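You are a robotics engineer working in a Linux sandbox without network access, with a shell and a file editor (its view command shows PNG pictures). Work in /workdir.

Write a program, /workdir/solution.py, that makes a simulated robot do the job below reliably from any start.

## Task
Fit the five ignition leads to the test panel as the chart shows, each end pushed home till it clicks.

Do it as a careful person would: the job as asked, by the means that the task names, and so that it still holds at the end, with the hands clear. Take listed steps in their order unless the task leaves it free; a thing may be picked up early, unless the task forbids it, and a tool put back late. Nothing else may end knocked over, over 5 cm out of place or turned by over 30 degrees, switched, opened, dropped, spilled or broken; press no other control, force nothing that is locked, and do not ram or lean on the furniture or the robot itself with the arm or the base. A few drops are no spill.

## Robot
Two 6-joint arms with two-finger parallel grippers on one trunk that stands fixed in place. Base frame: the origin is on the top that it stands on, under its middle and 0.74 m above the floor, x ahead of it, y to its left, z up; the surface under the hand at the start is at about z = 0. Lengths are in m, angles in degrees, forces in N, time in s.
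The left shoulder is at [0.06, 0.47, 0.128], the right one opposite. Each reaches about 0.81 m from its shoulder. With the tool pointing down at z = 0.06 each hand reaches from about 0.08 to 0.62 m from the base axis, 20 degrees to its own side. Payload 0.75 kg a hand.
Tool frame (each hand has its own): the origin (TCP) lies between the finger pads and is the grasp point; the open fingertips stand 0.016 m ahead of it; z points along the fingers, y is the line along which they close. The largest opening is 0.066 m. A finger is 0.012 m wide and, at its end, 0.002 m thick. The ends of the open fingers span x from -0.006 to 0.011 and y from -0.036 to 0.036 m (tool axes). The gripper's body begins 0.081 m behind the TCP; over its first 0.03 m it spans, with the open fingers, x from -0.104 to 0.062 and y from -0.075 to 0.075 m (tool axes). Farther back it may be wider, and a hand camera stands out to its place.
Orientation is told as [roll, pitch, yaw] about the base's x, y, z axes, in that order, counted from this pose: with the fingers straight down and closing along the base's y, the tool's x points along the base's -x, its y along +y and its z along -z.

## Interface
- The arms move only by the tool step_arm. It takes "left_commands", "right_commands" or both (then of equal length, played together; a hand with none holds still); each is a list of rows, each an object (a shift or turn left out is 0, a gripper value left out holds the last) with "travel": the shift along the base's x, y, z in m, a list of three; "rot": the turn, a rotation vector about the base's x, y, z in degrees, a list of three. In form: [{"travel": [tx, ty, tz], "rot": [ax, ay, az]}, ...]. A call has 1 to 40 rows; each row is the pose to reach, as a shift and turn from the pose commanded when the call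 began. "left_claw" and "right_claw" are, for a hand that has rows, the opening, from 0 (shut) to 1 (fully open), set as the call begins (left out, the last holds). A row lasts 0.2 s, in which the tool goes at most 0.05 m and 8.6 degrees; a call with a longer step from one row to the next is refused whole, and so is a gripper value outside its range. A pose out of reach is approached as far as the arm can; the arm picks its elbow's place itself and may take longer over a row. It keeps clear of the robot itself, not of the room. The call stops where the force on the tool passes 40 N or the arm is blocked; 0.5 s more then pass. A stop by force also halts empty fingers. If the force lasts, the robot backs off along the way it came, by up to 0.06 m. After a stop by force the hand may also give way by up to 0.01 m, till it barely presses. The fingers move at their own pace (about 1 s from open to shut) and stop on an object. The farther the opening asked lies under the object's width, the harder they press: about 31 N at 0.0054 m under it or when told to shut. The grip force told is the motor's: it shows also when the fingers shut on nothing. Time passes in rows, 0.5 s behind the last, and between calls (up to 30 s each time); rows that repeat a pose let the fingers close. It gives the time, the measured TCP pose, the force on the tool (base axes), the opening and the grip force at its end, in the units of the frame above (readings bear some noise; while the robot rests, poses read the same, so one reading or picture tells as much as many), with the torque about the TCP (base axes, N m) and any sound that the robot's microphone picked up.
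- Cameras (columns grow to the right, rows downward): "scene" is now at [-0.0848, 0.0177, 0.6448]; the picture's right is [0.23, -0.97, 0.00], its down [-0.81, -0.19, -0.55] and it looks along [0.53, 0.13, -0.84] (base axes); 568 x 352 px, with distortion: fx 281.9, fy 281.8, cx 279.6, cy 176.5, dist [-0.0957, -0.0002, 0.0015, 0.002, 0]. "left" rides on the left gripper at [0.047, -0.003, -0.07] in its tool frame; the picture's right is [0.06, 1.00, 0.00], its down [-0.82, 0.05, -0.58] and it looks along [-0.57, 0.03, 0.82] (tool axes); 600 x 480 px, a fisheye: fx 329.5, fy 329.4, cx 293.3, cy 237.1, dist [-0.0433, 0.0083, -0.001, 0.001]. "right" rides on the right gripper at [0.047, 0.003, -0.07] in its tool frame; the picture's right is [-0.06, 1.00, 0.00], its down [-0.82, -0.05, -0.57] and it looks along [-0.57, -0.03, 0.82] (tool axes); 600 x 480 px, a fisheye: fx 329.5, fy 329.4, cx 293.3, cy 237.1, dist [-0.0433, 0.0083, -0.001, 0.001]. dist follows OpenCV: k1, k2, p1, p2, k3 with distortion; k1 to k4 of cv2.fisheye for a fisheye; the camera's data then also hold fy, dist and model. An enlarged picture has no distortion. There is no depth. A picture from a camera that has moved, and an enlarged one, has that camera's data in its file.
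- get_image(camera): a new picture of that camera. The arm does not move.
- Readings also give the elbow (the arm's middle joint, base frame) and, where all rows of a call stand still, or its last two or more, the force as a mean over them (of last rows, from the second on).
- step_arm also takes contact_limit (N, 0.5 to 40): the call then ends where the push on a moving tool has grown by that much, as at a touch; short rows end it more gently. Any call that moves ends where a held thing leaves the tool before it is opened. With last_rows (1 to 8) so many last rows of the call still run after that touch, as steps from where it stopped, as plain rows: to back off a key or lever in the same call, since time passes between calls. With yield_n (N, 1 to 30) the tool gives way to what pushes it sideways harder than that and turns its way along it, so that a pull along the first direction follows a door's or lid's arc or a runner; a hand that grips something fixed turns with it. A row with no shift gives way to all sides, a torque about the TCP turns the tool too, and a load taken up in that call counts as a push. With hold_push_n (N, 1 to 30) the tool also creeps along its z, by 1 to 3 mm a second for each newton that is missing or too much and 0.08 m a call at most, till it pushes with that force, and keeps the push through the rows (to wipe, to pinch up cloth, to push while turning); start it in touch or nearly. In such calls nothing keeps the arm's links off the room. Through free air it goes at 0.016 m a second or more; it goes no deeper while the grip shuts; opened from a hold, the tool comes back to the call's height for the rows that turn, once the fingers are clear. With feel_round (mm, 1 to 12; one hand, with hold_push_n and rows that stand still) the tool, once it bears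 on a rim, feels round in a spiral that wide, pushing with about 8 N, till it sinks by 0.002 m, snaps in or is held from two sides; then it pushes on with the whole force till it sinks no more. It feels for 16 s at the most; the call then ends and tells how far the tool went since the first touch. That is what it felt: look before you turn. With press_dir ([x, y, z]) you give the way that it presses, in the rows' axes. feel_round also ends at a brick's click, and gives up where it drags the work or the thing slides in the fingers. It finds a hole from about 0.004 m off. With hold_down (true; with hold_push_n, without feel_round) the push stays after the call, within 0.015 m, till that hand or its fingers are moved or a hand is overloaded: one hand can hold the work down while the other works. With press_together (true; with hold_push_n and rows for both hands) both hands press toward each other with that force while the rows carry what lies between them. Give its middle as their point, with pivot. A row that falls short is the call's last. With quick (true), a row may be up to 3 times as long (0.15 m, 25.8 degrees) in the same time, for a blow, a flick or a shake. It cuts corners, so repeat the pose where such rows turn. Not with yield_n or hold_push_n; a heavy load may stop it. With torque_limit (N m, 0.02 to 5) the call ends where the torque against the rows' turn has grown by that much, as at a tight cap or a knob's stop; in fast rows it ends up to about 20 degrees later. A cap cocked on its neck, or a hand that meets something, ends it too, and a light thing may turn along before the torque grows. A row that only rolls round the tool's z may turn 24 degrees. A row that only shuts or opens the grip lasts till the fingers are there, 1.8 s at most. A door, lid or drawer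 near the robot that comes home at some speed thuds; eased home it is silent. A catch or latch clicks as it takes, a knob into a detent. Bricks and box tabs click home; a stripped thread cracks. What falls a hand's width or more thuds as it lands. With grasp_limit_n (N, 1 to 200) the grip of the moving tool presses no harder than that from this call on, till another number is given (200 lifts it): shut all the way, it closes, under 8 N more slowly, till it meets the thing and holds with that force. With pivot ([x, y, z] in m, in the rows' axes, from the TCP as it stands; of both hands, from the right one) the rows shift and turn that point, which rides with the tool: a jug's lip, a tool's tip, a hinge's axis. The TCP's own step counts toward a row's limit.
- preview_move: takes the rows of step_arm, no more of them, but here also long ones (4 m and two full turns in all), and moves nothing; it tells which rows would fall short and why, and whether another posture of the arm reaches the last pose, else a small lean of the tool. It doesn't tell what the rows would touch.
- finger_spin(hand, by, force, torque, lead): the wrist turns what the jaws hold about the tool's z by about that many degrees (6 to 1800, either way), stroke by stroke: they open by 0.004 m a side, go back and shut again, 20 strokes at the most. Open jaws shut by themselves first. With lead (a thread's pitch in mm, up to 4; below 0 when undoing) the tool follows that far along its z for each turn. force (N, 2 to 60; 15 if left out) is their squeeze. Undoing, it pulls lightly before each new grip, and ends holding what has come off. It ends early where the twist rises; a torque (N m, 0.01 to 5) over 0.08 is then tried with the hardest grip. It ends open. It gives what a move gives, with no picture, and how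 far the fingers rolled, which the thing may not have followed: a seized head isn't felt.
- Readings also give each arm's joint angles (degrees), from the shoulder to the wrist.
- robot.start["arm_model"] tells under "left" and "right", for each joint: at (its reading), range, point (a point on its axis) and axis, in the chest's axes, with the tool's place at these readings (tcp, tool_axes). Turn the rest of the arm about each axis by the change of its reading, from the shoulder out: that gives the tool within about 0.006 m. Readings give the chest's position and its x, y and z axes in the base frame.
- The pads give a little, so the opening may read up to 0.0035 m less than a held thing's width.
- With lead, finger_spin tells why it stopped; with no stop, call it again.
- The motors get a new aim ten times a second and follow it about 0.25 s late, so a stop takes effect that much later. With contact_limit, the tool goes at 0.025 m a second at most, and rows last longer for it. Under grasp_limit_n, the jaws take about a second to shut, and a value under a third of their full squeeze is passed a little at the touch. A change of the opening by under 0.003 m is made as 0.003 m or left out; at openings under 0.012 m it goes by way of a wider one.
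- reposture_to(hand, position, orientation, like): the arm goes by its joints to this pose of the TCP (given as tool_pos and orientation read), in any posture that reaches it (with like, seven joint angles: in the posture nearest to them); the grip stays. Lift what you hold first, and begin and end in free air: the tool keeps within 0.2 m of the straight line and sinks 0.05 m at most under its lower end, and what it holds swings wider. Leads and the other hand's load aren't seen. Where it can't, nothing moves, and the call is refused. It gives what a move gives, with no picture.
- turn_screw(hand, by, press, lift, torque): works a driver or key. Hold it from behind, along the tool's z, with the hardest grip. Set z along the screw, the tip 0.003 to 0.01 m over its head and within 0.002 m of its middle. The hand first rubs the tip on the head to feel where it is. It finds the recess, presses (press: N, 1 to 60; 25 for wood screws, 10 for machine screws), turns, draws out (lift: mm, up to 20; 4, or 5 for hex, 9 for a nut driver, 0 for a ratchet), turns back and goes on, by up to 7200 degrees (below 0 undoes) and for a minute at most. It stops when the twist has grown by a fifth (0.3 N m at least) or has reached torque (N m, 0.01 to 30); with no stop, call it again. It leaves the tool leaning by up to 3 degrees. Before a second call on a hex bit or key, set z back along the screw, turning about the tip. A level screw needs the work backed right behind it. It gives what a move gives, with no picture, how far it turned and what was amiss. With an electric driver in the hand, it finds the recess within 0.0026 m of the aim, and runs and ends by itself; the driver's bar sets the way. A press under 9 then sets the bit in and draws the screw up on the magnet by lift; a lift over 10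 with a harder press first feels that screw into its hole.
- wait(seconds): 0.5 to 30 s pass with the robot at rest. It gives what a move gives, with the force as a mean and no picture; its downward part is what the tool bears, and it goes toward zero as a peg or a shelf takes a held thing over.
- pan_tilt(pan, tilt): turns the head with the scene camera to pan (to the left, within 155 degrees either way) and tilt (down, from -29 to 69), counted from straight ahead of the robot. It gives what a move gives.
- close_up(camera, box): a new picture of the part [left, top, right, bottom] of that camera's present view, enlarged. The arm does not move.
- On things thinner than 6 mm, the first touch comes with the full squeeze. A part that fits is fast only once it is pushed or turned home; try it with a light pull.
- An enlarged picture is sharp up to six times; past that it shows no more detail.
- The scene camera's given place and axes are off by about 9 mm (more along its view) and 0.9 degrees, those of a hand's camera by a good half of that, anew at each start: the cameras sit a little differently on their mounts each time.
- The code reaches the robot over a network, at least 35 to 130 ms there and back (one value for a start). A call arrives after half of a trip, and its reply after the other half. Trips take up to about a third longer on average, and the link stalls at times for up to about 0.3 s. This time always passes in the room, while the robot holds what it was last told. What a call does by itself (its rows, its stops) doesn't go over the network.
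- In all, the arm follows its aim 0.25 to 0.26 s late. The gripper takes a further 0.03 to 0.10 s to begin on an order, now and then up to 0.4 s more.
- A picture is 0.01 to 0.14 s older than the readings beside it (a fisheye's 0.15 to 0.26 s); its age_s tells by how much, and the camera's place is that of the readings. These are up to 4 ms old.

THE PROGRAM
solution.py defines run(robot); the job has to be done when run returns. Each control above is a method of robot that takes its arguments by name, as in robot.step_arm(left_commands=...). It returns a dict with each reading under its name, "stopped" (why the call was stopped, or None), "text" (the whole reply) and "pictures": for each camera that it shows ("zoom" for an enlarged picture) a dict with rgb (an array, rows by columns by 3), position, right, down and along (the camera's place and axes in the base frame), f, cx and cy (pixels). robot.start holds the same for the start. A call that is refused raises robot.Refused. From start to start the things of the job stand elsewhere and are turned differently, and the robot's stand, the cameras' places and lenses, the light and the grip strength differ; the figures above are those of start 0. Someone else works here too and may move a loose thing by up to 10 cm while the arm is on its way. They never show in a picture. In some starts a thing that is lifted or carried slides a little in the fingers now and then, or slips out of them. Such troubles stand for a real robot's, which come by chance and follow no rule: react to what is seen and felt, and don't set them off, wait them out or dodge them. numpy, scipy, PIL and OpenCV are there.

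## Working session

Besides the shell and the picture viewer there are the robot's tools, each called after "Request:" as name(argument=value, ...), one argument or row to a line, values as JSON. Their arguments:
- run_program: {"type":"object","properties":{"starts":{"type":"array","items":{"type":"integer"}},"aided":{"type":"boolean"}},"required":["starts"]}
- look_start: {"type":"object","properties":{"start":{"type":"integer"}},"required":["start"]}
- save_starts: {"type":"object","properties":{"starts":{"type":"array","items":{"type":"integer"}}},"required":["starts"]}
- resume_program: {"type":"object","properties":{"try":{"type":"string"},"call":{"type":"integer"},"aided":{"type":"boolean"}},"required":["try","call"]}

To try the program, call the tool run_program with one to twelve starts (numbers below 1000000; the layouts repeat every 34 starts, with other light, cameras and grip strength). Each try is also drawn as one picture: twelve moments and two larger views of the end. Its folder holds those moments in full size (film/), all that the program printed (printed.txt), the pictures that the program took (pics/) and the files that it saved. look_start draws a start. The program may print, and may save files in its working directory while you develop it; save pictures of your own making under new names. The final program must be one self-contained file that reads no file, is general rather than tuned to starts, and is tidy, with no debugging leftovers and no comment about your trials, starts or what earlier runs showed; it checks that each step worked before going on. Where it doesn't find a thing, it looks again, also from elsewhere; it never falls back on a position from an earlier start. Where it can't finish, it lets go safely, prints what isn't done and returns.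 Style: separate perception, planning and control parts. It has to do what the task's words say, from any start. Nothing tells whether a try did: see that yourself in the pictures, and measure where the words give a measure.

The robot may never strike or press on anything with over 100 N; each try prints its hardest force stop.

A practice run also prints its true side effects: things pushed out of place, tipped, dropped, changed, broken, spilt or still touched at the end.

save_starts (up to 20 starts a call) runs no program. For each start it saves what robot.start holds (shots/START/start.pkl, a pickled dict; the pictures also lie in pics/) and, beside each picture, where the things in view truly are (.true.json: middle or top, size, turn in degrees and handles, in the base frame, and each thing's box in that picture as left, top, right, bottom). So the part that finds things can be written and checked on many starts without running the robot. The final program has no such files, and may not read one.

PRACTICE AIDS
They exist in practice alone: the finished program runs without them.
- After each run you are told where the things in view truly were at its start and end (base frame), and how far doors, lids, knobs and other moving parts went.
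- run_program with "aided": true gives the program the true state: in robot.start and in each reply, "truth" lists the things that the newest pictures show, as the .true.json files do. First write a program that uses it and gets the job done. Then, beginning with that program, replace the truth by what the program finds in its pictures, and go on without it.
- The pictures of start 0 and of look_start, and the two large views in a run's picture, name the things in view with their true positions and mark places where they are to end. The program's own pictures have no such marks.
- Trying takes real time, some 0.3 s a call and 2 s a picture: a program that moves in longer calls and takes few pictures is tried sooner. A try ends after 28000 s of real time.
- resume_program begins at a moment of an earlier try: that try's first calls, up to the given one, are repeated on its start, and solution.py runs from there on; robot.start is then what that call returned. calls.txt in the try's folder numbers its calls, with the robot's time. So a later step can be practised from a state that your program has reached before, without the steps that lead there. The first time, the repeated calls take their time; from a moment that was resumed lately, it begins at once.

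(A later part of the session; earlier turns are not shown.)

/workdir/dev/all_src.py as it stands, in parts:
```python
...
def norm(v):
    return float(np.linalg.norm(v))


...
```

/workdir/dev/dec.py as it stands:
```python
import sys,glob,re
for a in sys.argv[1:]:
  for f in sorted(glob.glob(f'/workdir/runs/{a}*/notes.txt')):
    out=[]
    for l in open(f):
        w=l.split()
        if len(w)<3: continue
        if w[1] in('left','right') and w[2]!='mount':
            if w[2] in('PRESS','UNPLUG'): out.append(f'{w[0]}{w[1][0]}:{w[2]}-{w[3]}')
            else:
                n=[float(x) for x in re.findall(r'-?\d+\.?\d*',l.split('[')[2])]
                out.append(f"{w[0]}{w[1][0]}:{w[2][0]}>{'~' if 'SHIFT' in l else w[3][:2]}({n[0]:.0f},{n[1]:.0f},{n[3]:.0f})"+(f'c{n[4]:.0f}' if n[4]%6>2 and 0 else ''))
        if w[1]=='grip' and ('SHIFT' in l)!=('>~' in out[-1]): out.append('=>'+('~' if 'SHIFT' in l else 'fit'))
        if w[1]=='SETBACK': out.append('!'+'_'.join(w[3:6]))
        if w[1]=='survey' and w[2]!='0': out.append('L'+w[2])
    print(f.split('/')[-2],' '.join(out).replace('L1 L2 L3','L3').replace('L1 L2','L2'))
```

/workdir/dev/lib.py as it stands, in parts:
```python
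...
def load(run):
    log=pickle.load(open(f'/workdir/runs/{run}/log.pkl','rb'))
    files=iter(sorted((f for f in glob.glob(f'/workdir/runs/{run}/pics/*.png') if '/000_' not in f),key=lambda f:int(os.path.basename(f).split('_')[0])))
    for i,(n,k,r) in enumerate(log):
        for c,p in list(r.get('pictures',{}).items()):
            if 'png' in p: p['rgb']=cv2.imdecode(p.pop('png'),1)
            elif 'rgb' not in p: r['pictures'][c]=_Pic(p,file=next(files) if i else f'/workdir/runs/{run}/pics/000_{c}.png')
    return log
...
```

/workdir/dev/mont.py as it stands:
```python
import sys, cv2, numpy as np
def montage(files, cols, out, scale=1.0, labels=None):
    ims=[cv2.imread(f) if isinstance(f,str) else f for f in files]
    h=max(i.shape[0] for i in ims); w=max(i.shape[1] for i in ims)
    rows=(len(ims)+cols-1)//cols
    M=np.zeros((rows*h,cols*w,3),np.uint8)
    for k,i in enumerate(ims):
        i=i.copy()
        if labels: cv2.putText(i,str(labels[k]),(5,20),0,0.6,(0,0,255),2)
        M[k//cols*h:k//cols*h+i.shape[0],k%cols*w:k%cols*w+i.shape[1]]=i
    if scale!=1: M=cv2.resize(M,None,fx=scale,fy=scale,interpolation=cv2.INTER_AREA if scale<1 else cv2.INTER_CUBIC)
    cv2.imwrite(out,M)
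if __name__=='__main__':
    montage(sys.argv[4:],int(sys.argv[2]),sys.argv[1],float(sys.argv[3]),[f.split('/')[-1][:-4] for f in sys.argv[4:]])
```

```bash
cd /workdir && python dev/dec.py 041 030_start29 031_start63 032_start97 033_start131 034_start165; python - <<'P'
import sys; sys.path.insert(0,'/workdir/dev')
from lib import *
for run in ['041_start369','041_start403']:
    log=load(run)
    for i,(n,k,r) in enumerate(log):
        if r.get('stopped'):
            print(run,i,n,r['stopped'][:200])
            for j in range(i-3,i+3):
                n,k,r=log[j]
                print('  ',j,n,{a:(len(b) if isinstance(b,list) else b) for a,b in k.items()}, r.get('right_tool_pos'),r.get('right_orientation'),r.get('right_wrist_force'),r.get('right_opening'),r.get('right_joint angles'),r.get('heard'))
P
for s in 335 369 403; do grep -m14 -E "survey|cross|^\[[0-9]+\] (left|right) (boot|orange)" runs/041_start$s/notes.txt; echo; done
```

```text
041_start335 [38]l:b>2(30,274,-28) [67]l:o>bl(2,316,21) L1 [106]r:b>~(-45,72,-24) [124]r:o>gr(-53,244,78) [154]r:b>4(-146,-185,-115) [184]r:g>~(21,-195,-28) [200]r:g>co(26,-164,-9) !right_arm_has [216]r:g>co(30,-197,-28) [242]r:g>mi(-51,-249,-43) [269]l:b>1(76,408,11) [296]l:o>wh(-38,378,54) [329]r:o>~(75,-260,16) [345]r:o>~(-68,-203,-16) [361]r:o>~(-47,-181,-19) [377]r:o>~(-70,-203,-20) [393]r:b>3(-75,-261,-39) [431]l:UNPLUG-3 [456]l:o>~(5,387,-2) [472]l:b>3(9,540,32) [514]l:o>ye(-105,307,65)
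041_start369 [39]l:b>2(-83,362,-14) =>~ [59]l:b>2(-91,316,15) [87]l:o>bl(-122,397,62) =>~ [109]l:o>bl(-111,311,64) [140]r:o>gr(74,-259,17) [167]r:b>4(-64,-179,-41) [195]r:g>~(20,-197,-33) !fingers_have_not [208]r:g>co(42,-160,-32) [234]r:g>mi(-16,-192,-26) [262]l:b>1(36,285,-12) [288]l:o>wh(-26,323,32) [316]l:b>3(76,408,11) [349]l:o>ye(-92,334,76)
041_start403 [38]l:b>2(-83,363,-12) =>~ [58]l:b>2(-90,317,16) [85]l:o>bl(-133,397,77) =>~ [101]l:o>bl(-79,304,53) [132]r:o>gr(75,-259,17) [159]r:b>4(-60,-180,-42) [188]r:g>~(20,-197,-33) [204]r:g>co(43,-160,-31) [232]r:g>mi(-17,-196,-28) [258]l:b>1(36,285,-11) [286]l:o>wh(-34,333,36) [317]l:b>3(76,408,11) [352]l:o>ye(-94,338,78)
031_start63 [34]l:b>2(30,275,-27) [63]l:o>bl(-1,324,26) [91]l:UNPLUG-blue [122]l:o>bl(-74,274,78) [177]r:PRESS-blue [191]r:o>gr(74,-259,18) [216]r:b>4(-67,-174,-41) [248]r:g>~(20,-196,-32) =>fit !fingers_have_not [262]r:g>~(18,-198,-32) =>fit [278]r:g>co(37,-166,6) [304]r:g>mi(-76,-230,-53) [332]l:o>~(-112,261,67) =>fit L1 [355]l:o>~(-0,441,51) =>fit [375]l:o>~(43,436,30) =>fit L1 [397]l:b>1(-96,95,-64) !plug_is_not [425]l:b>1(-116,68,-68) L3 [468]l:o>wh(15,414,25) [499]l:b>3(74,399,16) [533]l:o>ye(-92,336,78)
032_start97 [36]l:b>2(-83,363,-12) =>~ [56]l:b>2(-90,316,15) [88]l:o>bl(-124,395,71) =>~ [106]l:o>bl(-72,301,51) [142]r:o>gr(75,-259,17) [168]r:b>4(-64,-176,-42) [195]r:g>~(20,-196,-33) [211]r:g>co(36,-165,5) [238]r:g>mi(-74,-235,-53) [264]l:b>1(35,284,-11) [290]l:o>wh(-42,339,39) [322]l:b>3(76,407,11) [355]l:o>ye(-94,339,78)
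033_start131 [36]l:b>2(-83,363,-11) =>~ [56]l:b>2(-90,319,16) [83]l:o>bl(-128,398,74) =>~ [99]l:o>bl(-68,306,50) [129]r:o>gr(75,-259,18) [155]r:b>4(-56,-192,-41) [186]r:g>~(21,-196,-30) !fingers_have_not [200]r:g>~(42,-160,-30) [216]r:g>co(-63,-193,-31) [240]r:g>mi(-74,-235,-51) [266]l:b>1(37,285,-12) [295]l:o>wh(-26,325,34) [323]l:b>3(76,408,12) [356]l:o>ye(-60,316,65) [400]r:PRESS-yellow
034_start165 [36]l:b>2(-83,362,-14) =>~ [56]l:b>2(-92,316,15) [85]l:o>bl(-128,398,73) =>~ [101]l:o>bl(-112,311,65) [129]r:o>gr(75,-259,17) [154]r:b>4(-64,-179,-41) [185]r:g>~(20,-196,-32) [201]r:g>co(37,-166,5) [227]r:g>mi(-69,-234,-50) [253]l:b>1(36,284,-12) [283]l:o>wh(-30,328,34) [313]l:b>3(76,408,12) [348]l:o>ye(-95,338,78) [389]r:PRESS-yellow
041_start369 129 step_arm stopped in row 8 (left hand): the arm was blocked; the commanded pose is now the measured one
   126 step_arm {'left_commands': 5} [0.2477, -0.4703, 0.3337] [1.7, 1.2, -2.8] [0.6, 0.9, -3.8] 0.0659 [-1.9, -27.7, 0.0, 95.7, 1.9, 113.2, 1.6] None
   127 step_arm {'hold_push_n': 8.901165807458396, 'press_dir': 3, 'left_commands': 8} [0.2477, -0.4703, 0.3337] [1.7, 1.2, -2.8] [0.2, -0.4, -2.7] 0.0659 [-1.9, -27.7, 0.0, 95.7, 1.9, 113.2, 1.6] None
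   128 step_arm {'left_commands': 5} [0.2477, -0.4703, 0.3337] [1.7, 1.2, -2.8] [-0.3, 0.9, -3.5] 0.0659 [-1.9, -27.7, 0.0, 95.7, 1.9, 113.2, 1.6] None
   129 step_arm {'hold_push_n': 12.018766233171958, 'press_dir': 3, 'left_commands': 8} [0.2478, -0.4702, 0.3337] [1.7, 1.2, -2.8] [-0.1, 0.2, 1.3] 0.0659 [-1.9, -27.6, 0.0, 95.7, 1.9, 113.2, 1.6] snap
   130 step_arm {'left_commands': 7} [0.2477, -0.4703, 0.3337] [1.7, 1.2, -2.8] [0.2, -0.8, 0.6] 0.0659 [-1.9, -27.6, 0.0, 95.7, 1.9, 113.2, 1.6] None
   131 step_arm {'hold_push_n': 11.13488247966007, 'press_dir': 3, 'left_commands': 8} [0.2477, -0.4703, 0.3337] [1.7, 1.2, -2.8] [0.6, -0.4, 0.7] 0.0659 [-1.9, -27.6, 0.0, 95.7, 1.9, 113.2, 1.6] None
041_start369 200 step_arm stopped in row 1 (right hand): the force on the tool passed its limit at 50 N (the readings are from after the stop); the commanded pose is now the measured one
   197 close_up {'camera': 'right', 'box': 4} None None None None None None
   198 step_arm {'right_commands': 3, 'right_claw': 0.3787878787878788} [0.3208, -0.3099, 0.0403] [15.5, -17.2, -42.0] [0.1, -0.4, 3.5] 0.0246 [40.9, -6.3, 0.0, 140.4, -28.8, 31.1, 103.4] None
   199 step_arm {'right_commands': 4} [0.3215, -0.3102, 0.0205] [15.9, -17.6, -41.9] [-9.4, -3.0, 20.0] 0.0257 [41.0, -2.8, 0.0, 142.0, -34.7, 26.5, 109.8] None
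   200 step_arm {'right_commands': 1, 'right_claw': 0.0} [0.3186, -0.3147, 0.019] [15.2, -17.8, -41.4] [-0.4, -0.5, 2.9] 0.0129 [40.7, -3.2, 0.0, 142.8, -34.8, 26.6, 109.1] None
   201 step_arm {'right_commands': 5} [0.3222, -0.3092, 0.0379] [15.6, -17.2, -41.6] [-0.4, -0.2, -3.3] 0.016 [40.7, -5.7, 0.0, 140.4, -29.2, 30.2, 103.4] None
   202 step_arm {'right_commands': 4} [0.3297, -0.3158, 0.0622] [15.7, -17.1, -42.0] [0.6, -0.1, -3.9] 0.016 [38.4, -9.3, 0.0, 138.0, -24.1, 34.8, 95.8] None
041_start369 307 step_arm stopped in row 4 (left hand): the arm was blocked; the commanded pose is now the measured one
   304 step_arm {'left_commands': 5} [0.2471, -0.4698, 0.3366] [1.9, 1.1, -2.7] [-2.3, -0.3, -3.9] 0.0199 [-2.0, -27.6, 0.0, 95.1, 2.1, 113.6, 1.5] None
   305 step_arm {'hold_push_n': 12.232916882164478, 'press_dir': 3, 'left_commands': 8} [0.2471, -0.4698, 0.3366] [1.9, 1.1, -2.7] [-1.3, 0.9, -4.3] 0.0199 [-2.0, -27.6, 0.0, 95.1, 2.1, 113.6, 1.5] snap
   306 step_arm {'left_commands': 5} [0.2471, -0.4698, 0.3366] [1.9, 1.1, -2.7] [-1.8, 1.1, -3.9] 0.0199 [-2.0, -27.6, 0.0, 95.1, 2.1, 113.6, 1.5] None
   307 step_arm {'hold_push_n': 12.138926664804615, 'press_dir': 3, 'left_commands': 8} [0.2473, -0.4698, 0.3366] [1.9, 1.1, -2.7] [1.0, -0.9, 1.2] 0.0199 [-2.0, -27.6, 0.0, 95.1, 2.1, 113.6, 1.5] None
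   308 step_arm {'left_commands': 2} [0.2472, -0.4698, 0.3366] [1.9, 1.1, -2.7] [1.5, 0.1, 1.0] 0.0199 [-2.0, -27.6, 0.0, 95.1, 2.1, 113.6, 1.5] None
   309 step_arm {'left_commands': 2} [0.2472, -0.4698, 0.3366] [1.9, 1.1, -2.7] [0.9, 1.3, 1.6] 0.0199 [-2.0, -27.6, 0.0, 95.1, 2.1, 113.6, 1.5] None
041_start369 334 step_arm stopped in row 5 (left hand): the arm was blocked; the commanded pose is now the measured one
   331 step_arm {'left_commands': 6} [0.2472, -0.4698, 0.3366] [1.9, 1.1, -2.7] [1.0, 0.4, 1.0] 0.0199 [-2.0, -27.6, 0.0, 95.1, 2.1, 113.6, 1.5] None
   332 step_arm {'left_commands': 5} [0.2472, -0.4698, 0.3366] [1.9, 1.1, -2.7] [0.6, -0.4, 1.8] 0.0199 [-2.0, -27.6, 0.0, 95.1, 2.1, 113.6, 1.5] None
   333 step_arm {'left_commands': 5} [0.2472, -0.4698, 0.3366] [1.9, 1.1, -2.7] [0.9, -0.6, 2.2] 0.0199 [-2.0, -27.6, 0.0, 95.1, 2.1, 113.6, 1.5] None
   334 step_arm {'hold_push_n': 15.45756364789272, 'press_dir': 3, 'left_commands': 8} [0.2472, -0.4698, 0.3366] [1.9, 1.1, -2.7] [-0.1, 0.0, 1.5] 0.0199 [-2.0, -27.6, 0.0, 95.1, 2.1, 113.6, 1.5] None
   335 step_arm {'left_commands': 7} [0.2472, -0.4698, 0.3366] [1.9, 1.1, -2.7] [0.3, 0.8, 1.8] 0.0199 [-2.0, -27.6, 0.0, 95.1, 2.1, 113.6, 1.5] None
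   336 step_arm {'hold_push_n': 13.70516655102899, 'press_dir': 3, 'left_commands': 8} [0.2472, -0.4698, 0.3366] [1.9, 1.1, -2.7] [0.5, -0.1, 2.2] 0.0199 [-2.0, -27.6, 0.0, 95.1, 2.1, 113.6, 1.5] None
041_start369 336 step_arm stopped in row 4 (left hand): the arm was blocked; the commanded pose is now the measured one
   333 step_arm {'left_commands': 5} [0.2472, -0.4698, 0.3366] [1.9, 1.1, -2.7] [0.9, -0.6, 2.2] 0.0199 [-2.0, -27.6, 0.0, 95.1, 2.1, 113.6, 1.5] None
   334 step_arm {'hold_push_n': 15.45756364789272, 'press_dir': 3, 'left_commands': 8} [0.2472, -0.4698, 0.3366] [1.9, 1.1, -2.7] [-0.1, 0.0, 1.5] 0.0199 [-2.0, -27.6, 0.0, 95.1, 2.1, 113.6, 1.5] None
   335 step_arm {'left_commands': 7} [0.2472, -0.4698, 0.3366] [1.9, 1.1, -2.7] [0.3, 0.8, 1.8] 0.0199 [-2.0, -27.6, 0.0, 95.1, 2.1, 113.6, 1.5] None
   336 step_arm {'hold_push_n': 13.70516655102899, 'press_dir': 3, 'left_commands': 8} [0.2472, -0.4698, 0.3366] [1.9, 1.1, -2.7] [0.5, -0.1, 2.2] 0.0199 [-2.0, -27.6, 0.0, 95.1, 2.1, 113.6, 1.5] None
   337 step_arm {'left_commands': 7} [0.2472, -0.4698, 0.3366] [1.9, 1.1, -2.7] [0.9, 0.4, 2.3] 0.0199 [-2.0, -27.6, 0.0, 95.1, 2.1, 113.6, 1.5] None
   338 step_arm {'hold_push_n': 18.973879340875094, 'press_dir': 3, 'left_commands': 8} [0.2472, -0.4698, 0.3366] [1.9, 1.1, -2.7] [0.0, -0.1, 1.5] 0.0199 [-2.0, -27.6, 0.0, 95.1, 2.1, 113.6, 1.5] None
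041_start369 338 step_arm stopped in row 3 (left hand): the arm was blocked; the commanded pose is now the measured one
   335 step_arm {'left_commands': 7} [0.2472, -0.4698, 0.3366] [1.9, 1.1, -2.7] [0.3, 0.8, 1.8] 0.0199 [-2.0, -27.6, 0.0, 95.1, 2.1, 113.6, 1.5] None
   336 step_arm {'hold_push_n': 13.70516655102899, 'press_dir': 3, 'left_commands': 8} [0.2472, -0.4698, 0.3366] [1.9, 1.1, -2.7] [0.5, -0.1, 2.2] 0.0199 [-2.0, -27.6, 0.0, 95.1, 2.1, 113.6, 1.5] None
   337 step_arm {'left_commands': 7} [0.2472, -0.4698, 0.3366] [1.9, 1.1, -2.7] [0.9, 0.4, 2.3] 0.0199 [-2.0, -27.6, 0.0, 95.1, 2.1, 113.6, 1.5] None
   338 step_arm {'hold_push_n': 18.973879340875094, 'press_dir': 3, 'left_commands': 8} [0.2472, -0.4698, 0.3366] [1.9, 1.1, -2.7] [0.0, -0.1, 1.5] 0.0199 [-2.0, -27.6, 0.0, 95.1, 2.1, 113.6, 1.5] None
   339 step_arm {'left_commands': 7} [0.2472, -0.4698, 0.3366] [1.9, 1.1, -2.7] [1.5, 0.9, 1.2] 0.0199 [-2.0, -27.6, 0.0, 95.1, 2.1, 113.6, 1.5] None
   340 step_arm {'hold_push_n': 17.762076059192818, 'press_dir': 3, 'left_commands': 8} [0.2472, -0.4698, 0.3366] [1.9, 1.1, -2.7] [0.0, -0.4, 1.7] 0.0199 [-2.0, -27.6, 0.0, 95.1, 2.1, 113.6, 1.5] snap
041_start369 340 step_arm stopped in row 3 (left hand): the arm was blocked; the commanded pose is now the measured one
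   337 step_arm {'left_commands': 7} [0.2472, -0.4698, 0.3366] [1.9, 1.1, -2.7] [0.9, 0.4, 2.3] 0.0199 [-2.0, -27.6, 0.0, 95.1, 2.1, 113.6, 1.5] None
   338 step_arm {'hold_push_n': 18.973879340875094, 'press_dir': 3, 'left_commands': 8} [0.2472, -0.4698, 0.3366] [1.9, 1.1, -2.7] [0.0, -0.1, 1.5] 0.0199 [-2.0, -27.6, 0.0, 95.1, 2.1, 113.6, 1.5] None
   339 step_arm {'left_commands': 7} [0.2472, -0.4698, 0.3366] [1.9, 1.1, -2.7] [1.5, 0.9, 1.2] 0.0199 [-2.0, -27.6, 0.0, 95.1, 2.1, 113.6, 1.5] None
   340 step_arm {'hold_push_n': 17.762076059192818, 'press_dir': 3, 'left_commands': 8} [0.2472, -0.4698, 0.3366] [1.9, 1.1, -2.7] [0.0, -0.4, 1.7] 0.0199 [-2.0, -27.6, 0.0, 95.1, 2.1, 113.6, 1.5] snap
   341 step_arm {'left_commands': 2} [0.2472, -0.4698, 0.3366] [1.9, 1.1, -2.7] [0.6, -0.2, 1.2] 0.0199 [-2.0, -27.6, 0.0, 95.1, 2.1, 113.6, 1.5] None
   342 step_arm {'left_commands': 2} [0.2472, -0.4698, 0.3366] [1.9, 1.1, -2.7] [0.1, 0.9, 1.0] 0.0199 [-2.0, -27.6, 0.0, 95.1, 2.1, 113.6, 1.5] None
041_start369 370 step_arm stopped in row 8 (left hand): the arm was blocked; the commanded pose is now the measured one
   367 step_arm {'left_commands': 5} [0.2472, -0.4698, 0.3365] [1.9, 1.1, -2.7] [0.8, 0.7, 1.2] 0.0199 [-2.0, -27.6, 0.0, 95.1, 2.1, 113.6, 1.5] None
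   368 step_arm {'hold_push_n': 8.563357939706284, 'press_dir': 3, 'left_commands': 8} [0.2472, -0.4698, 0.3365] [1.9, 1.1, -2.7] [1.4, 0.1, 1.9] 0.0199 [-2.0, -27.6, 0.0, 95.1, 2.1, 113.6, 1.5] None
   369 step_arm {'left_commands': 5} [0.2472, -0.4698, 0.3365] [1.9, 1.1, -2.7] [0.2, 0.7, 1.7] 0.0199 [-2.0, -27.6, 0.0, 95.1, 2.1, 113.6, 1.5] None
   370 step_arm {'hold_push_n': 12.231814368595131, 'press_dir': 3, 'left_commands': 8} [0.2472, -0.4698, 0.3365] [1.9, 1.1, -2.7] [0.8, 0.3, 1.9] 0.0199 [-2.0, -27.6, 0.0, 95.1, 2.1, 113.6, 1.5] snap
   371 step_arm {'left_commands': 7} [0.2472, -0.4698, 0.3365] [1.9, 1.1, -2.7] [-0.3, 0.7, 0.8] 0.0199 [-2.0, -27.6, 0.0, 95.1, 2.1, 113.6, 1.5] None
   372 step_arm {'hold_push_n': 12.180889236935233, 'press_dir': 3, 'left_commands': 8} [0.2472, -0.4698, 0.3365] [1.9, 1.1, -2.7] [1.0, 0.0, 1.7] 0.0199 [-2.0, -27.6, 0.0, 95.1, 2.1, 113.6, 1.5] None
041_start403 180 step_arm stopped in row 4 (right hand): the arm was blocked; the commanded pose is now the measured one
   177 step_arm {'right_commands': 5} [0.3095, -0.0465, 0.0722] [0.1, -25.9, -2.6] [-22.2, -9.9, -0.9] 0.0146 [69.2, 25.4, 0.0, 88.5, -28.3, 60.6, 84.6] None
   178 step_arm {'hold_push_n': 15.251817732486732, 'press_dir': 3, 'right_commands': 8} [0.3096, -0.0465, 0.0722] [0.2, -25.9, -2.6] [-22.2, -8.6, 0.5] 0.0146 [69.2, 25.4, 0.0, 88.5, -28.3, 60.6, 84.7] None
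   179 step_arm {'right_commands': 5} [0.3105, -0.0464, 0.0722] [0.2, -25.9, -2.8] [-20.3, -8.2, -2.6] 0.0146 [69.1, 25.5, 0.0, 88.4, -28.3, 60.5, 84.7] None
   180 step_arm {'hold_push_n': 18.93421732913311, 'press_dir': 3, 'right_commands': 8} [0.3149, -0.0471, 0.0727] [0.6, -26.3, -3.0] [-0.6, -3.5, -1.5] 0.0146 [68.6, 25.4, 0.0, 88.5, -28.7, 60.0, 84.6] snap
   181 step_arm {'right_commands': 2} [0.3149, -0.0471, 0.0727] [0.6, -26.2, -2.9] [-0.7, -4.3, -1.9] 0.0146 [68.6, 25.4, 0.0, 88.5, -28.7, 60.0, 84.6] None
   182 step_arm {'right_commands': 2} [0.3149, -0.0471, 0.0727] [0.6, -26.2, -2.9] [0.1, -5.1, -1.0] 0.0146 [68.6, 25.4, 0.0, 88.5, -28.7, 60.0, 84.6] None
041_start403 193 step_arm stopped in row 1 (right hand): the force on the tool passed its limit at 49 N (the readings are from after the stop); the commanded pose is now the measured one
   190 close_up {'camera': 'right', 'box': 4} None None None None None None
   191 step_arm {'right_commands': 3, 'right_claw': 0.3787878787878788} [0.32, -0.3098, 0.0388] [15.6, -17.3, -41.8] [0.3, -0.2, 2.9] 0.0248 [41.1, -6.2, 0.0, 140.7, -29.4, 30.7, 104.0] None
   192 step_arm {'right_commands': 4} [0.3208, -0.3102, 0.0206] [16.3, -17.4, -41.8] [-11.9, -2.6, 23.8] 0.0257 [40.9, -3.1, 0.0, 142.3, -34.7, 25.9, 109.6] None
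   193 step_arm {'right_commands': 1, 'right_claw': 0.0} [0.3181, -0.3146, 0.019] [15.3, -17.8, -41.4] [2.9, 0.9, 1.9] 0.013 [40.9, -3.3, 0.0, 142.9, -35.0, 26.5, 109.5] None
   194 step_arm {'right_commands': 5} [0.3202, -0.309, 0.0377] [15.6, -17.2, -41.7] [0.2, 0.6, -4.3] 0.0149 [41.1, -6.0, 0.0, 140.6, -29.2, 30.5, 103.8] None
   195 step_arm {'right_commands': 4} [0.331, -0.3169, 0.0629] [15.5, -17.1, -41.7] [-0.4, -0.1, -4.9] 0.0149 [38.0, -9.3, 0.0, 137.8, -23.7, 35.0, 94.8] None
041_start403 306 step_arm stopped in row 4 (left hand): the arm was blocked; the commanded pose is now the measured one
   303 step_arm {'left_commands': 5} [0.236, -0.4724, 0.3358] [2.1, 0.9, -2.6] [-1.8, 0.0, -3.6] 0.0201 [-3.2, -29.7, 0.0, 96.7, 2.3, 114.0, 0.3] None
   304 step_arm {'hold_push_n': 11.044407107856683, 'press_dir': 3, 'left_commands': 8} [0.236, -0.4724, 0.3358] [2.1, 0.9, -2.6] [-2.0, -0.8, -4.8] 0.0201 [-3.2, -29.7, 0.0, 96.7, 2.3, 114.0, 0.3] None
   305 step_arm {'left_commands': 5} [0.236, -0.4724, 0.3358] [2.1, 0.9, -2.6] [-2.7, -0.4, -4.3] 0.0201 [-3.2, -29.7, 0.0, 96.7, 2.3, 114.0, 0.3] snap
   306 step_arm {'hold_push_n': 16.30550811721807, 'press_dir': 3, 'left_commands': 9} [0.2361, -0.4724, 0.3358] [2.1, 0.9, -2.6] [1.0, 0.0, 1.1] 0.0201 [-3.2, -29.7, 0.0, 96.7, 2.3, 114.0, 0.3] None
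   307 step_arm {'left_commands': 7} [0.236, -0.4724, 0.3358] [2.1, 0.9, -2.6] [0.6, 0.0, 2.2] 0.0201 [-3.2, -29.7, 0.0, 96.7, 2.3, 114.0, 0.3] None
   308 step_arm {'hold_push_n': 15.287466415861923, 'press_dir': 3, 'left_commands': 9} [0.2361, -0.4724, 0.3358] [2.1, 0.9, -2.6] [0.2, 0.9, 2.0] 0.0201 [-3.2, -29.7, 0.0, 96.7, 2.3, 114.0, 0.3] None
041_start403 308 step_arm stopped in row 4 (left hand): the arm was blocked; the commanded pose is now the measured one
   305 step_arm {'left_commands': 5} [0.236, -0.4724, 0.3358] [2.1, 0.9, -2.6] [-2.7, -0.4, -4.3] 0.0201 [-3.2, -29.7, 0.0, 96.7, 2.3, 114.0, 0.3] snap
   306 step_arm {'hold_push_n': 16.30550811721807, 'press_dir': 3, 'left_commands': 9} [0.2361, -0.4724, 0.3358] [2.1, 0.9, -2.6] [1.0, 0.0, 1.1] 0.0201 [-3.2, -29.7, 0.0, 96.7, 2.3, 114.0, 0.3] None
   307 step_arm {'left_commands': 7} [0.236, -0.4724, 0.3358] [2.1, 0.9, -2.6] [0.6, 0.0, 2.2] 0.0201 [-3.2, -29.7, 0.0, 96.7, 2.3, 114.0, 0.3] None
   308 step_arm {'hold_push_n': 15.287466415861923, 'press_dir': 3, 'left_commands': 9} [0.2361, -0.4724, 0.3358] [2.1, 0.9, -2.6] [0.2, 0.9, 2.0] 0.0201 [-3.2, -29.7, 0.0, 96.7, 2.3, 114.0, 0.3] None
   309 step_arm {'left_commands': 2} [0.236, -0.4724, 0.3358] [2.1, 0.9, -2.6] [-0.3, 0.3, 2.2] 0.0201 [-3.2, -29.7, 0.0, 96.7, 2.3, 114.0, 0.3] None
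   310 step_arm {'left_commands': 2} [0.236, -0.4724, 0.3358] [2.1, 0.9, -2.6] [0.8, -1.4, 0.8] 0.0201 [-3.2, -29.7, 0.0, 96.7, 2.3, 114.0, 0.3] None
041_start403 337 step_arm stopped in row 4 (left hand): the arm was blocked; the commanded pose is now the measured one
   334 step_arm {'left_commands': 5} [0.236, -0.4724, 0.3358] [2.1, 0.9, -2.6] [1.5, -0.4, 1.4] 0.0201 [-3.2, -29.7, 0.0, 96.7, 2.3, 114.0, 0.3] None
   335 step_arm {'hold_push_n': 12.178496669584883, 'press_dir': 3, 'left_commands': 8} [0.236, -0.4724, 0.3358] [2.1, 0.9, -2.6] [0.7, -0.5, 1.0] 0.0201 [-3.2, -29.7, 0.0, 96.7, 2.3, 114.0, 0.3] None
   336 step_arm {'left_commands': 5} [0.236, -0.4724, 0.3358] [2.1, 0.9, -2.6] [0.7, -0.6, 1.3] 0.0201 [-3.2, -29.7, 0.0, 96.7, 2.3, 114.0, 0.3] None
   337 step_arm {'hold_push_n': 15.230691462889904, 'press_dir': 3, 'left_commands': 8} [0.2361, -0.4724, 0.3358] [2.1, 0.9, -2.6] [1.0, 0.8, 1.7] 0.0201 [-3.2, -29.7, 0.0, 96.7, 2.3, 114.0, 0.3] None
   338 step_arm {'left_commands': 7} [0.236, -0.4724, 0.3358] [2.1, 0.9, -2.6] [-0.1, -0.3, 1.1] 0.0201 [-3.2, -29.7, 0.0, 96.7, 2.3, 114.0, 0.3] None
   339 step_arm {'hold_push_n': 17.236108073401596, 'press_dir': 3, 'left_commands': 8} [0.2361, -0.4724, 0.3358] [2.1, 0.9, -2.6] [0.0, 0.4, 0.5] 0.0201 [-3.2, -29.7, 0.0, 96.7, 2.3, 114.0, 0.3] None
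041_start403 339 step_arm stopped in row 3 (left hand): the arm was blocked; the commanded pose is now the measured one
   336 step_arm {'left_commands': 5} [0.236, -0.4724, 0.3358] [2.1, 0.9, -2.6] [0.7, -0.6, 1.3] 0.0201 [-3.2, -29.7, 0.0, 96.7, 2.3, 114.0, 0.3] None
   337 step_arm {'hold_push_n': 15.230691462889904, 'press_dir': 3, 'left_commands': 8} [0.2361, -0.4724, 0.3358] [2.1, 0.9, -2.6] [1.0, 0.8, 1.7] 0.0201 [-3.2, -29.7, 0.0, 96.7, 2.3, 114.0, 0.3] None
   338 step_arm {'left_commands': 7} [0.236, -0.4724, 0.3358] [2.1, 0.9, -2.6] [-0.1, -0.3, 1.1] 0.0201 [-3.2, -29.7, 0.0, 96.7, 2.3, 114.0, 0.3] None
   339 step_arm {'hold_push_n': 17.236108073401596, 'press_dir': 3, 'left_commands': 8} [0.2361, -0.4724, 0.3358] [2.1, 0.9, -2.6] [0.0, 0.4, 0.5] 0.0201 [-3.2, -29.7, 0.0, 96.7, 2.3, 114.0, 0.3] None
   340 step_arm {'left_commands': 7} [0.236, -0.4724, 0.3358] [2.1, 0.9, -2.6] [0.5, -0.3, 1.6] 0.0201 [-3.2, -29.7, 0.0, 96.7, 2.3, 114.0, 0.3] None
   341 step_arm {'hold_push_n': 18.882935423102975, 'press_dir': 3, 'left_commands': 8} [0.2361, -0.4724, 0.3358] [2.1, 0.9, -2.6] [0.2, -1.0, 1.3] 0.0201 [-3.2, -29.7, 0.0, 96.7, 2.3, 114.0, 0.3] None
041_start403 341 step_arm stopped in row 3 (left hand): the arm was blocked; the commanded pose is now the measured one
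   338 step_arm {'left_commands': 7} [0.236, -0.4724, 0.3358] [2.1, 0.9, -2.6] [-0.1, -0.3, 1.1] 0.0201 [-3.2, -29.7, 0.0, 96.7, 2.3, 114.0, 0.3] None
   339 step_arm {'hold_push_n': 17.236108073401596, 'press_dir': 3, 'left_commands': 8} [0.2361, -0.4724, 0.3358] [2.1, 0.9, -2.6] [0.0, 0.4, 0.5] 0.0201 [-3.2, -29.7, 0.0, 96.7, 2.3, 114.0, 0.3] None
   340 step_arm {'left_commands': 7} [0.236, -0.4724, 0.3358] [2.1, 0.9, -2.6] [0.5, -0.3, 1.6] 0.0201 [-3.2, -29.7, 0.0, 96.7, 2.3, 114.0, 0.3] None
   341 step_arm {'hold_push_n': 18.882935423102975, 'press_dir': 3, 'left_commands': 8} [0.2361, -0.4724, 0.3358] [2.1, 0.9, -2.6] [0.2, -1.0, 1.3] 0.0201 [-3.2, -29.7, 0.0, 96.7, 2.3, 114.0, 0.3] None
   342 step_arm {'left_commands': 7} [0.236, -0.4724, 0.3358] [2.1, 0.9, -2.6] [0.6, -0.2, 1.2] 0.0201 [-3.2, -29.7, 0.0, 96.7, 2.3, 114.0, 0.3] snap
   343 step_arm {'hold_push_n': 19.447024130517097, 'press_dir': 3, 'left_commands': 8} [0.2361, -0.4724, 0.3358] [2.1, 0.9, -2.6] [1.0, -0.1, 1.3] 0.0201 [-3.2, -29.7, 0.0, 96.7, 2.3, 114.0, 0.3] None
041_start403 343 step_arm stopped in row 3 (left hand): the arm was blocked; the commanded pose is now the measured one
   340 step_arm {'left_commands': 7} [0.236, -0.4724, 0.3358] [2.1, 0.9, -2.6] [0.5, -0.3, 1.6] 0.0201 [-3.2, -29.7, 0.0, 96.7, 2.3, 114.0, 0.3] None
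   341 step_arm {'hold_push_n': 18.882935423102975, 'press_dir': 3, 'left_commands': 8} [0.2361, -0.4724, 0.3358] [2.1, 0.9, -2.6] [0.2, -1.0, 1.3] 0.0201 [-3.2, -29.7, 0.0, 96.7, 2.3, 114.0, 0.3] None
   342 step_arm {'left_commands': 7} [0.236, -0.4724, 0.3358] [2.1, 0.9, -2.6] [0.6, -0.2, 1.2] 0.0201 [-3.2, -29.7, 0.0, 96.7, 2.3, 114.0, 0.3] snap
   343 step_arm {'hold_push_n': 19.447024130517097, 'press_dir': 3, 'left_commands': 8} [0.2361, -0.4724, 0.3358] [2.1, 0.9, -2.6] [1.0, -0.1, 1.3] 0.0201 [-3.2, -29.7, 0.0, 96.7, 2.3, 114.0, 0.3] None
   344 step_arm {'left_commands': 2} [0.236, -0.4724, 0.3358] [2.1, 0.9, -2.6] [-0.2, -0.6, 1.1] 0.0201 [-3.2, -29.7, 0.0, 96.7, 2.3, 114.0, 0.3] None
   345 step_arm {'left_commands': 2} [0.236, -0.4724, 0.3358] [2.1, 0.9, -2.6] [0.6, -0.1, 1.4] 0.0201 [-3.2, -29.7, 0.0, 96.7, 2.3, 114.0, 0.3] None
041_start403 383 step_arm stopped in row 4 (left hand): the arm was blocked; the commanded pose is now the measured one
   380 step_arm {'left_commands': 5} [0.236, -0.4724, 0.3358] [2.1, 0.9, -2.6] [0.6, 0.7, 1.2] 0.0201 [-3.2, -29.7, 0.0, 96.7, 2.3, 114.0, 0.3] None
   381 step_arm {'hold_push_n': 9.056689224811004, 'press_dir': 3, 'left_commands': 8} [0.236, -0.4724, 0.3357] [2.1, 0.9, -2.6] [0.9, 0.0, 1.0] 0.0201 [-3.2, -29.7, 0.0, 96.7, 2.3, 114.0, 0.3] None
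   382 step_arm {'left_commands': 5} [0.236, -0.4724, 0.3357] [2.1, 0.9, -2.6] [0.7, -0.8, 0.8] 0.0201 [-3.2, -29.7, 0.0, 96.7, 2.3, 114.0, 0.3] None
   383 step_arm {'hold_push_n': 12.862687898120772, 'press_dir': 3, 'left_commands': 8} [0.2362, -0.4724, 0.3357] [2.1, 0.9, -2.6] [1.3, -1.4, 1.5] 0.0201 [-3.2, -29.7, 0.0, 96.7, 2.3, 114.0, 0.3] None
   384 step_arm {'left_commands': 7} [0.236, -0.4724, 0.3357] [2.1, 0.9, -2.6] [-0.3, -0.7, -0.2] 0.0201 [-3.2, -29.7, 0.0, 96.7, 2.3, 114.0, 0.3] None
   385 step_arm {'hold_push_n': 14.35791100425144, 'press_dir': 3, 'left_commands': 9} [0.2361, -0.4724, 0.3357] [2.1, 0.9, -2.6] [-0.1, 0.1, 0.8] 0.0201 [-3.2, -29.7, 0.0, 96.7, 2.3, 114.0, 0.3] snap
041_start403 385 step_arm stopped in row 4 (left hand): the arm was blocked; the commanded pose is now the measured one
   382 step_arm {'left_commands': 5} [0.236, -0.4724, 0.3357] [2.1, 0.9, -2.6] [0.7, -0.8, 0.8] 0.0201 [-3.2, -29.7, 0.0, 96.7, 2.3, 114.0, 0.3] None
   383 step_arm {'hold_push_n': 12.862687898120772, 'press_dir': 3, 'left_commands': 8} [0.2362, -0.4724, 0.3357] [2.1, 0.9, -2.6] [1.3, -1.4, 1.5] 0.0201 [-3.2, -29.7, 0.0, 96.7, 2.3, 114.0, 0.3] None
   384 step_arm {'left_commands': 7} [0.236, -0.4724, 0.3357] [2.1, 0.9, -2.6] [-0.3, -0.7, -0.2] 0.0201 [-3.2, -29.7, 0.0, 96.7, 2.3, 114.0, 0.3] None
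   385 step_arm {'hold_push_n': 14.35791100425144, 'press_dir': 3, 'left_commands': 9} [0.2361, -0.4724, 0.3357] [2.1, 0.9, -2.6] [-0.1, 0.1, 0.8] 0.0201 [-3.2, -29.7, 0.0, 96.7, 2.3, 114.0, 0.3] snap
   386 step_arm {'left_commands': 7} [0.236, -0.4724, 0.3357] [2.1, 0.9, -2.6] [0.4, 0.7, 1.4] 0.0201 [-3.2, -29.7, 0.0, 96.7, 2.3, 114.0, 0.3] None
   387 step_arm {'hold_push_n': 15.714228987219503, 'press_dir': 3, 'left_commands': 9} [0.2361, -0.4724, 0.3357] [2.1, 0.9, -2.6] [0.3, 0.3, 1.3] 0.0201 [-3.2, -29.7, 0.0, 96.7, 2.3, 114.0, 0.3] None
041_start403 387 step_arm stopped in row 4 (left hand): the arm was blocked; the commanded pose is now the measured one
   384 step_arm {'left_commands': 7} [0.236, -0.4724, 0.3357] [2.1, 0.9, -2.6] [-0.3, -0.7, -0.2] 0.0201 [-3.2, -29.7, 0.0, 96.7, 2.3, 114.0, 0.3] None
   385 step_arm {'hold_push_n': 14.35791100425144, 'press_dir': 3, 'left_commands': 9} [0.2361, -0.4724, 0.3357] [2.1, 0.9, -2.6] [-0.1, 0.1, 0.8] 0.0201 [-3.2, -29.7, 0.0, 96.7, 2.3, 114.0, 0.3] snap
   386 step_arm {'left_commands': 7} [0.236, -0.4724, 0.3357] [2.1, 0.9, -2.6] [0.4, 0.7, 1.4] 0.0201 [-3.2, -29.7, 0.0, 96.7, 2.3, 114.0, 0.3] None
   387 step_arm {'hold_push_n': 15.714228987219503, 'press_dir': 3, 'left_commands': 9} [0.2361, -0.4724, 0.3357] [2.1, 0.9, -2.6] [0.3, 0.3, 1.3] 0.0201 [-3.2, -29.7, 0.0, 96.7, 2.3, 114.0, 0.3] None
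   388 step_arm {'left_commands': 2} [0.236, -0.4724, 0.3357] [2.1, 0.9, -2.6] [0.5, 0.0, 1.4] 0.0201 [-3.2, -29.7, 0.0, 96.7, 2.3, 114.0, 0.3] None
   389 step_arm {'left_commands': 2} [0.236, -0.4724, 0.3357] [2.1, 0.9, -2.6] [0.1, 0.6, 2.0] 0.0201 [-3.2, -29.7, 0.0, 96.7, 2.3, 114.0, 0.3] None
[31] survey 0 10 plugs [1, 2, 2, 2, 5] []
[32]     cross 0.76 -1.5
[33]     cross 0.39 -0.2
[33]   crossing [ 30.4 274.5] [ 75.6 408.2] -1.1
[34]     cross 0.33 0.1
[35]     cross 0.61 1.9
[36]     cross 0.67 -1.1
[36]   crossing [ 30.4 274.5] [-82.9 363.2] -0.1
[37]     cross 0.06 0.2
[38]     cross 0.24 1.0
[38]   crossing [ 75.6 408.2] [-82.9 363.2] 0.2
[38] left boot 2 [ 30.4 274.5   8.5] -28  11.4
[67] survey 0 9 plugs [2, 5, 2, 0, 5] [31.3]
[67] left orange blue [  2.5 315.6   7.5] 21  0.2

[33] survey 0 10 plugs [1, 2, 2, 2, 5] []
[34]     cross 0.9 -0.2
[35]     cross 0.64 -1.8
[35]   crossing [ 30.8 275.2] [ 76.  408.4] -1.1
[36]     cross 0.5 0.7
[37]     cross 0.83 1.4
[38]     cross 0.7 0.4
[38]   crossing [ 30.8 275.2] [-82.8 362. ] 1.8
[39]     cross 0.31 0.8
[39]   crossing [ 76.  408.4] [-82.8 362. ] 0.2
[39] left boot 2 [-82.8 362.    8.5] -14  13.4
[57] survey 0 10 plugs [2, 4, 2, 2, 5] []
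[58]     cross 0.32 -0.5
[59]     cross 0.96 -1.8

[31] survey 0 10 plugs [2, 2, 2, 2, 8] []
[32]     cross 0.89 -0.2
[33]     cross 0.55 0.6
[33]   crossing [ 31.7 276.1] [ 76.4 408.9] 0.2
[34]     cross 0.53 1.2
[35]     cross 0.69 1.7
[36]     cross 0.75 0.8
[36]   crossing [ 31.7 276.1] [-82.8 362.8] 2.4
[37]     cross 0.01 0.7
[38]     cross 0.16 0.4
[38]   crossing [ 76.4 408.9] [-82.8 362.8] 0.0
[38] left boot 2 [-82.8 362.8   8.5] -12  13.1
[56] survey 0 10 plugs [2, 4, 2, 2, 8] []
[57]     cross 0.43 -0.7
```

```bash
cd /workdir && for s in 369 403; do grep -A6 -E "right grey .*SHIFT" runs/041_start$s/notes.txt | head -8; done; cat > dev/dn.py <<'P'
import sys,glob,re,pickle,numpy as np
np.set_printoptions(precision=1,suppress=True,linewidth=200)
rows=[]
for f in sorted(glob.glob('/workdir/runs/03[3-9]*/notes.txt')+glob.glob('/workdir/runs/04*/notes.txt')):
    if len(sys.argv)>1 and not any(a in f for a in sys.argv[1:]): continue
    try: log=pickle.load(open(f.replace('notes.txt','log.pkl'),'rb'))
    except Exception: continue
    g=None
    for l in open(f):
        w=l.split()
        if len(w)>1 and w[1]=='grip': g=w[2:5]
        if len(w)>1 and w[1]=='lying': z=float(re.findall(r'-?\d+\.?\d*',l)[-1])
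        if len(w)>1 and w[1]=='down':
            i=int(w[0][1:-1]); n=[float(x) for x in re.findall(r'-?\d+\.?\d*',l)][1:]
            if i+1>=len(log): continue
            k,r=log[i+1][1:]; h='left' if 'left_commands' in k else 'right'
            rows.append((f.split('/')[-2],i,g,z,np.array(n[:3]),np.array(n[3:6]),np.array(r[h+'_wrist_force']),(r['stopped'] or '')[60:90]))
F=np.array([np.linalg.norm(r[5]) for r in rows]); G=np.array([np.linalg.norm(r[6]) for r in rows])
print(len(rows),np.percentile(F,[10,50,75,90,97,100]),np.percentile(G,[10,50,75,90,97,100]))
for r,a,b in zip(rows,F,G):
    if a>17 or b>25 or r[7]: print(*r)
P
python dev/dn.py | cut -c1-170 | head -40
```

```text
[195] right grey coil [  20.  -196.6    7.5] -33 SHIFT 12.5
[197]     rating 0.74 0.9
[197]   lying [-4.   2.6  1.9] 0 [ 317.7 -310.2    9.4]
[197]   grip 20 15 0.031 [5. 5.] 0.0 12.38 SHIFT
[199]   down [-0.2  0.   2. ] [-9.4 -3.  20. ]
[200]   shut 0.0129
[204] SETBACK the fingers have not caught the plug alone
[188] right grey coil [  20.4 -196.8    7.5] -33 SHIFT 12.5
[190]     rating 0.79 0.89
[190]   lying [-3.1  3.   1.6] 0 [ 329.7 -307.4    9.1]
[190]   grip 20 15 0.031 [5. 5.] 0.0 12.39 SHIFT
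[192]   down [-0.4  0.4  1.9] [-11.9  -2.6  23.8]
[193]   shut 0.013
[202]     gap coil 0.11 2 True
653 [ 2.9  8.5 12.6 16.5 21.5 31.5] [ 3.1  8.8 11.8 15.  18.9 27.7]
033_start120 97 ['26', '0', '0.031'] 9.0 [ 0.4  0.6 -0.2] [-10.1  -3.1  19.9] [-7.3 -3.  18.8] 
033_start120 479 ['26', '-18', '0.044'] 9.8 [ 0.1 -0.7  2.3] [-6.   0.9 16.9] [-3.4  1.4  8.6] 
033_start122 155 ['33', '18', '0.031'] 4.9 [-1.2  0.4  6.5] [-8.4 -4.9 14.4] [-6.1 -4.8 11. ] 
033_start130 114 ['26', '-10', '0.031'] 10.5 [-0.4  0.4  0.7] [-5.3 -0.8 19.5] [-1.7 -0.1 15.5] 
033_start130 140 ['26', '0', '0.044'] 8.9 [-0.9 -0.5  1.7] [-6.7 -1.7 22.6] [-4.3  1.6 22. ] 
033_start130 187 ['26', '0', '0.031'] 10.4 [ 0.5 -0.2 -0.1] [-7.9 -1.2 16.7] [-1.3  1.4  7.4] 
033_start130 213 ['26', '0', '0.031'] 8.6 [-0.5  0.   0.7] [-5.1 -0.6 18.7] [-3.3  0.1 17. ] 
033_start131 159 ['26', '0', '0.044'] 9.0 [-1.1 -0.2  1.6] [-5.4 -4.4 22.1] [-5.3 -3.2 22.6] 
033_start131 190 ['20', '15', '0.031'] 9.5 [-0.1  0.8  1.6] [-12.8  -5.2  28.3] [0.9 2.2 1. ] its limit at 50 N (the reading
033_start138 297 ['20', '0', '0.075'] 8.7 [-0.5 -0.1 -0.3] [-8.5  5.2 24.2] [-4.8  3.3 17.1] 
033_start148 234 ['20', '15', '0.031'] 9.7 [-0.2  0.8  1.9] [-8.9 -4.5 19.1] [-5.3 -3.4 11.9] 
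033_start151 35 ['26', '0', '0.044'] 9.5 [-0.4  0.5  0.9] [-7.8  6.5 15.4] [-2.7  2.3  9.6] 
034_start156 157 ['33', '28', '0.031'] 7.1 [ 0.2 -1.5  4.8] [-7.8 -9.  14.5] [-4.8 -4.6  9.2] 
034_start156 181 ['26', '0', '0.031'] 3.3 [ 0.2 -0.4  6.3] [-5.  -3.  17.2] [-3.5 -2.9 15.3] 
034_start163 114 ['26', '0', '0.031'] 10.2 [-0.1  1.1  0.4] [-6.  -0.1 17. ] [-3.1 -1.  11.9] 
034_start165 257 ['33', '0', '0.044'] 9.4 [-0.4 -0.3  1.9] [-7.2  5.5 17.3] [-4.1  4.  13.3] 
034_start172 197 ['26', '0', '0.031'] 9.2 [-0.8  1.6 -0. ] [-6.4 -4.8 16. ] [-2.9 -1.7  9.1] 
034_start172 293 ['26', '0', '0.044'] 9.2 [-0.8  0.3  1.2] [-11.1   5.6  23. ] [-7.   5.1 22.6] 
034_start172 358 ['20', '-15', '0.031'] 10.4 [-0.7  0.9  0.8] [-7.9  3.9 15. ] [-5.   3.8 10. ] 
034_start185 35 ['26', '0', '0.044'] 9.1 [-0.6 -0.7  1.2] [-5.6  2.7 17.7] [-5.7  6.6 16. ] 
034_start262 183 ['26', '0', '0.031'] 8.4 [-1.  -0.3  0.9] [-3.7 -1.2 17.2] [-3.1  0.3 14.7] 
034_start262 294 ['26', '0', '0.044'] 9.5 [-2.3  0.9  0.4] [-4.3  6.8 18.1] [-4.4  9.2 18.2] 
034_start296 193 ['26', '0', '0.031'] 8.9 [-0.1 -1.5  0.5] [-6.  -1.3 18.1] [-2.4  0.6 20.7] 
038_start306 121 ['26', '0', '0.044'] 10.4 [-1.2  0.5  0.6] [-6.5 -3.2 16.8] [-2.3 -0.8 17.6] 
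038_start307 280 ['26', '0', '0.044'] 8.9 [ 0.8 -1.   0.5] [-9.6  2.5 16.6] [-6.5  2.2 14.8] 
038_start309 98 ['20', '0', '0.031'] 11.7 [-1.  -1.4  0.8] [-8.  -2.5 19.8] [-6.8  1.1 15.3] 
038_start309 122 ['26', '0', '0.044'] 8.7 [0.2 0.4 1.9] [-3.9 -0.9 22.6] [-5.9 -1.2 27. ] 
038_start313 112 ['20', '0', '0.031'] 9.3 [-0.2 -0.7 -0.1] [-6.9 -3.2 16.4] [-4.1 -0.2 13. ] 
038_start313 157 ['26', '0', '0.044'] 9.9 [-0.4 -1.   1.3] [-4.5 -1.5 18.9] [-3.1  0.1 15.5] 
038_start313 223 ['20', '18', '0.031'] 8.6 [-0.8 -0.5  3.3] [-7.3 -6.2 21.3] [-7.2 -3.9 16.6] 
038_start315 196 ['26', '0', '0.031'] 8.9 [0.1 0.  0.8] [-6.1 -2.  16.6] [-5.4 -2.7 17.6] 
038_start315 282 ['20', '0', '0.044'] 8.5 [0.6 0.8 0.3] [-5.9  3.3 15.8] [-6.6  0.3 11.9] 
038_start326 263 ['26', '0', '0.031'] 9.2 [3.3 0.8 4.5] [-5.2  1.4 21.9] [-1.1 -0.9 13.9] 
039_start317 157 ['26', '0', '0.031'] 9.2 [-0.6 -0.4  0.6] [-11.6  -7.2  23.3] [-6.3 -4.4 16.3] 
039_start317 185 ['26', '0', '0.031'] 9.1 [0.  0.6 1.3] [-4.2 -0.9 18.6] [-4.7 -1.4 20.2] 
039_start318 216 ['26', '0', '0.031'] 9.3 [-0.4 -0.2  0.9] [-8.6 -1.3 17.6] [-1.1  0.3  7.7] 
039_start319 167 ['26', '0', '0.044'] 10.2 [ 0.1 -0.8  0.1] [-4.9 -0.8 17.7] [-3.9 -0.1 14.1] 
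039_start320 291 ['20', '0', '0.044'] 9.0 [0.7 0.9 0.9] [-12.9   3.1  26.5] [-10.3   7.7  21.1] 
039_start322 92 ['20', '0', '0.031'] 11.2 [ 0.4 -1.1  0.4] [-7.8 -3.  18.1] [-6.5 -0.1 14. ] 
```

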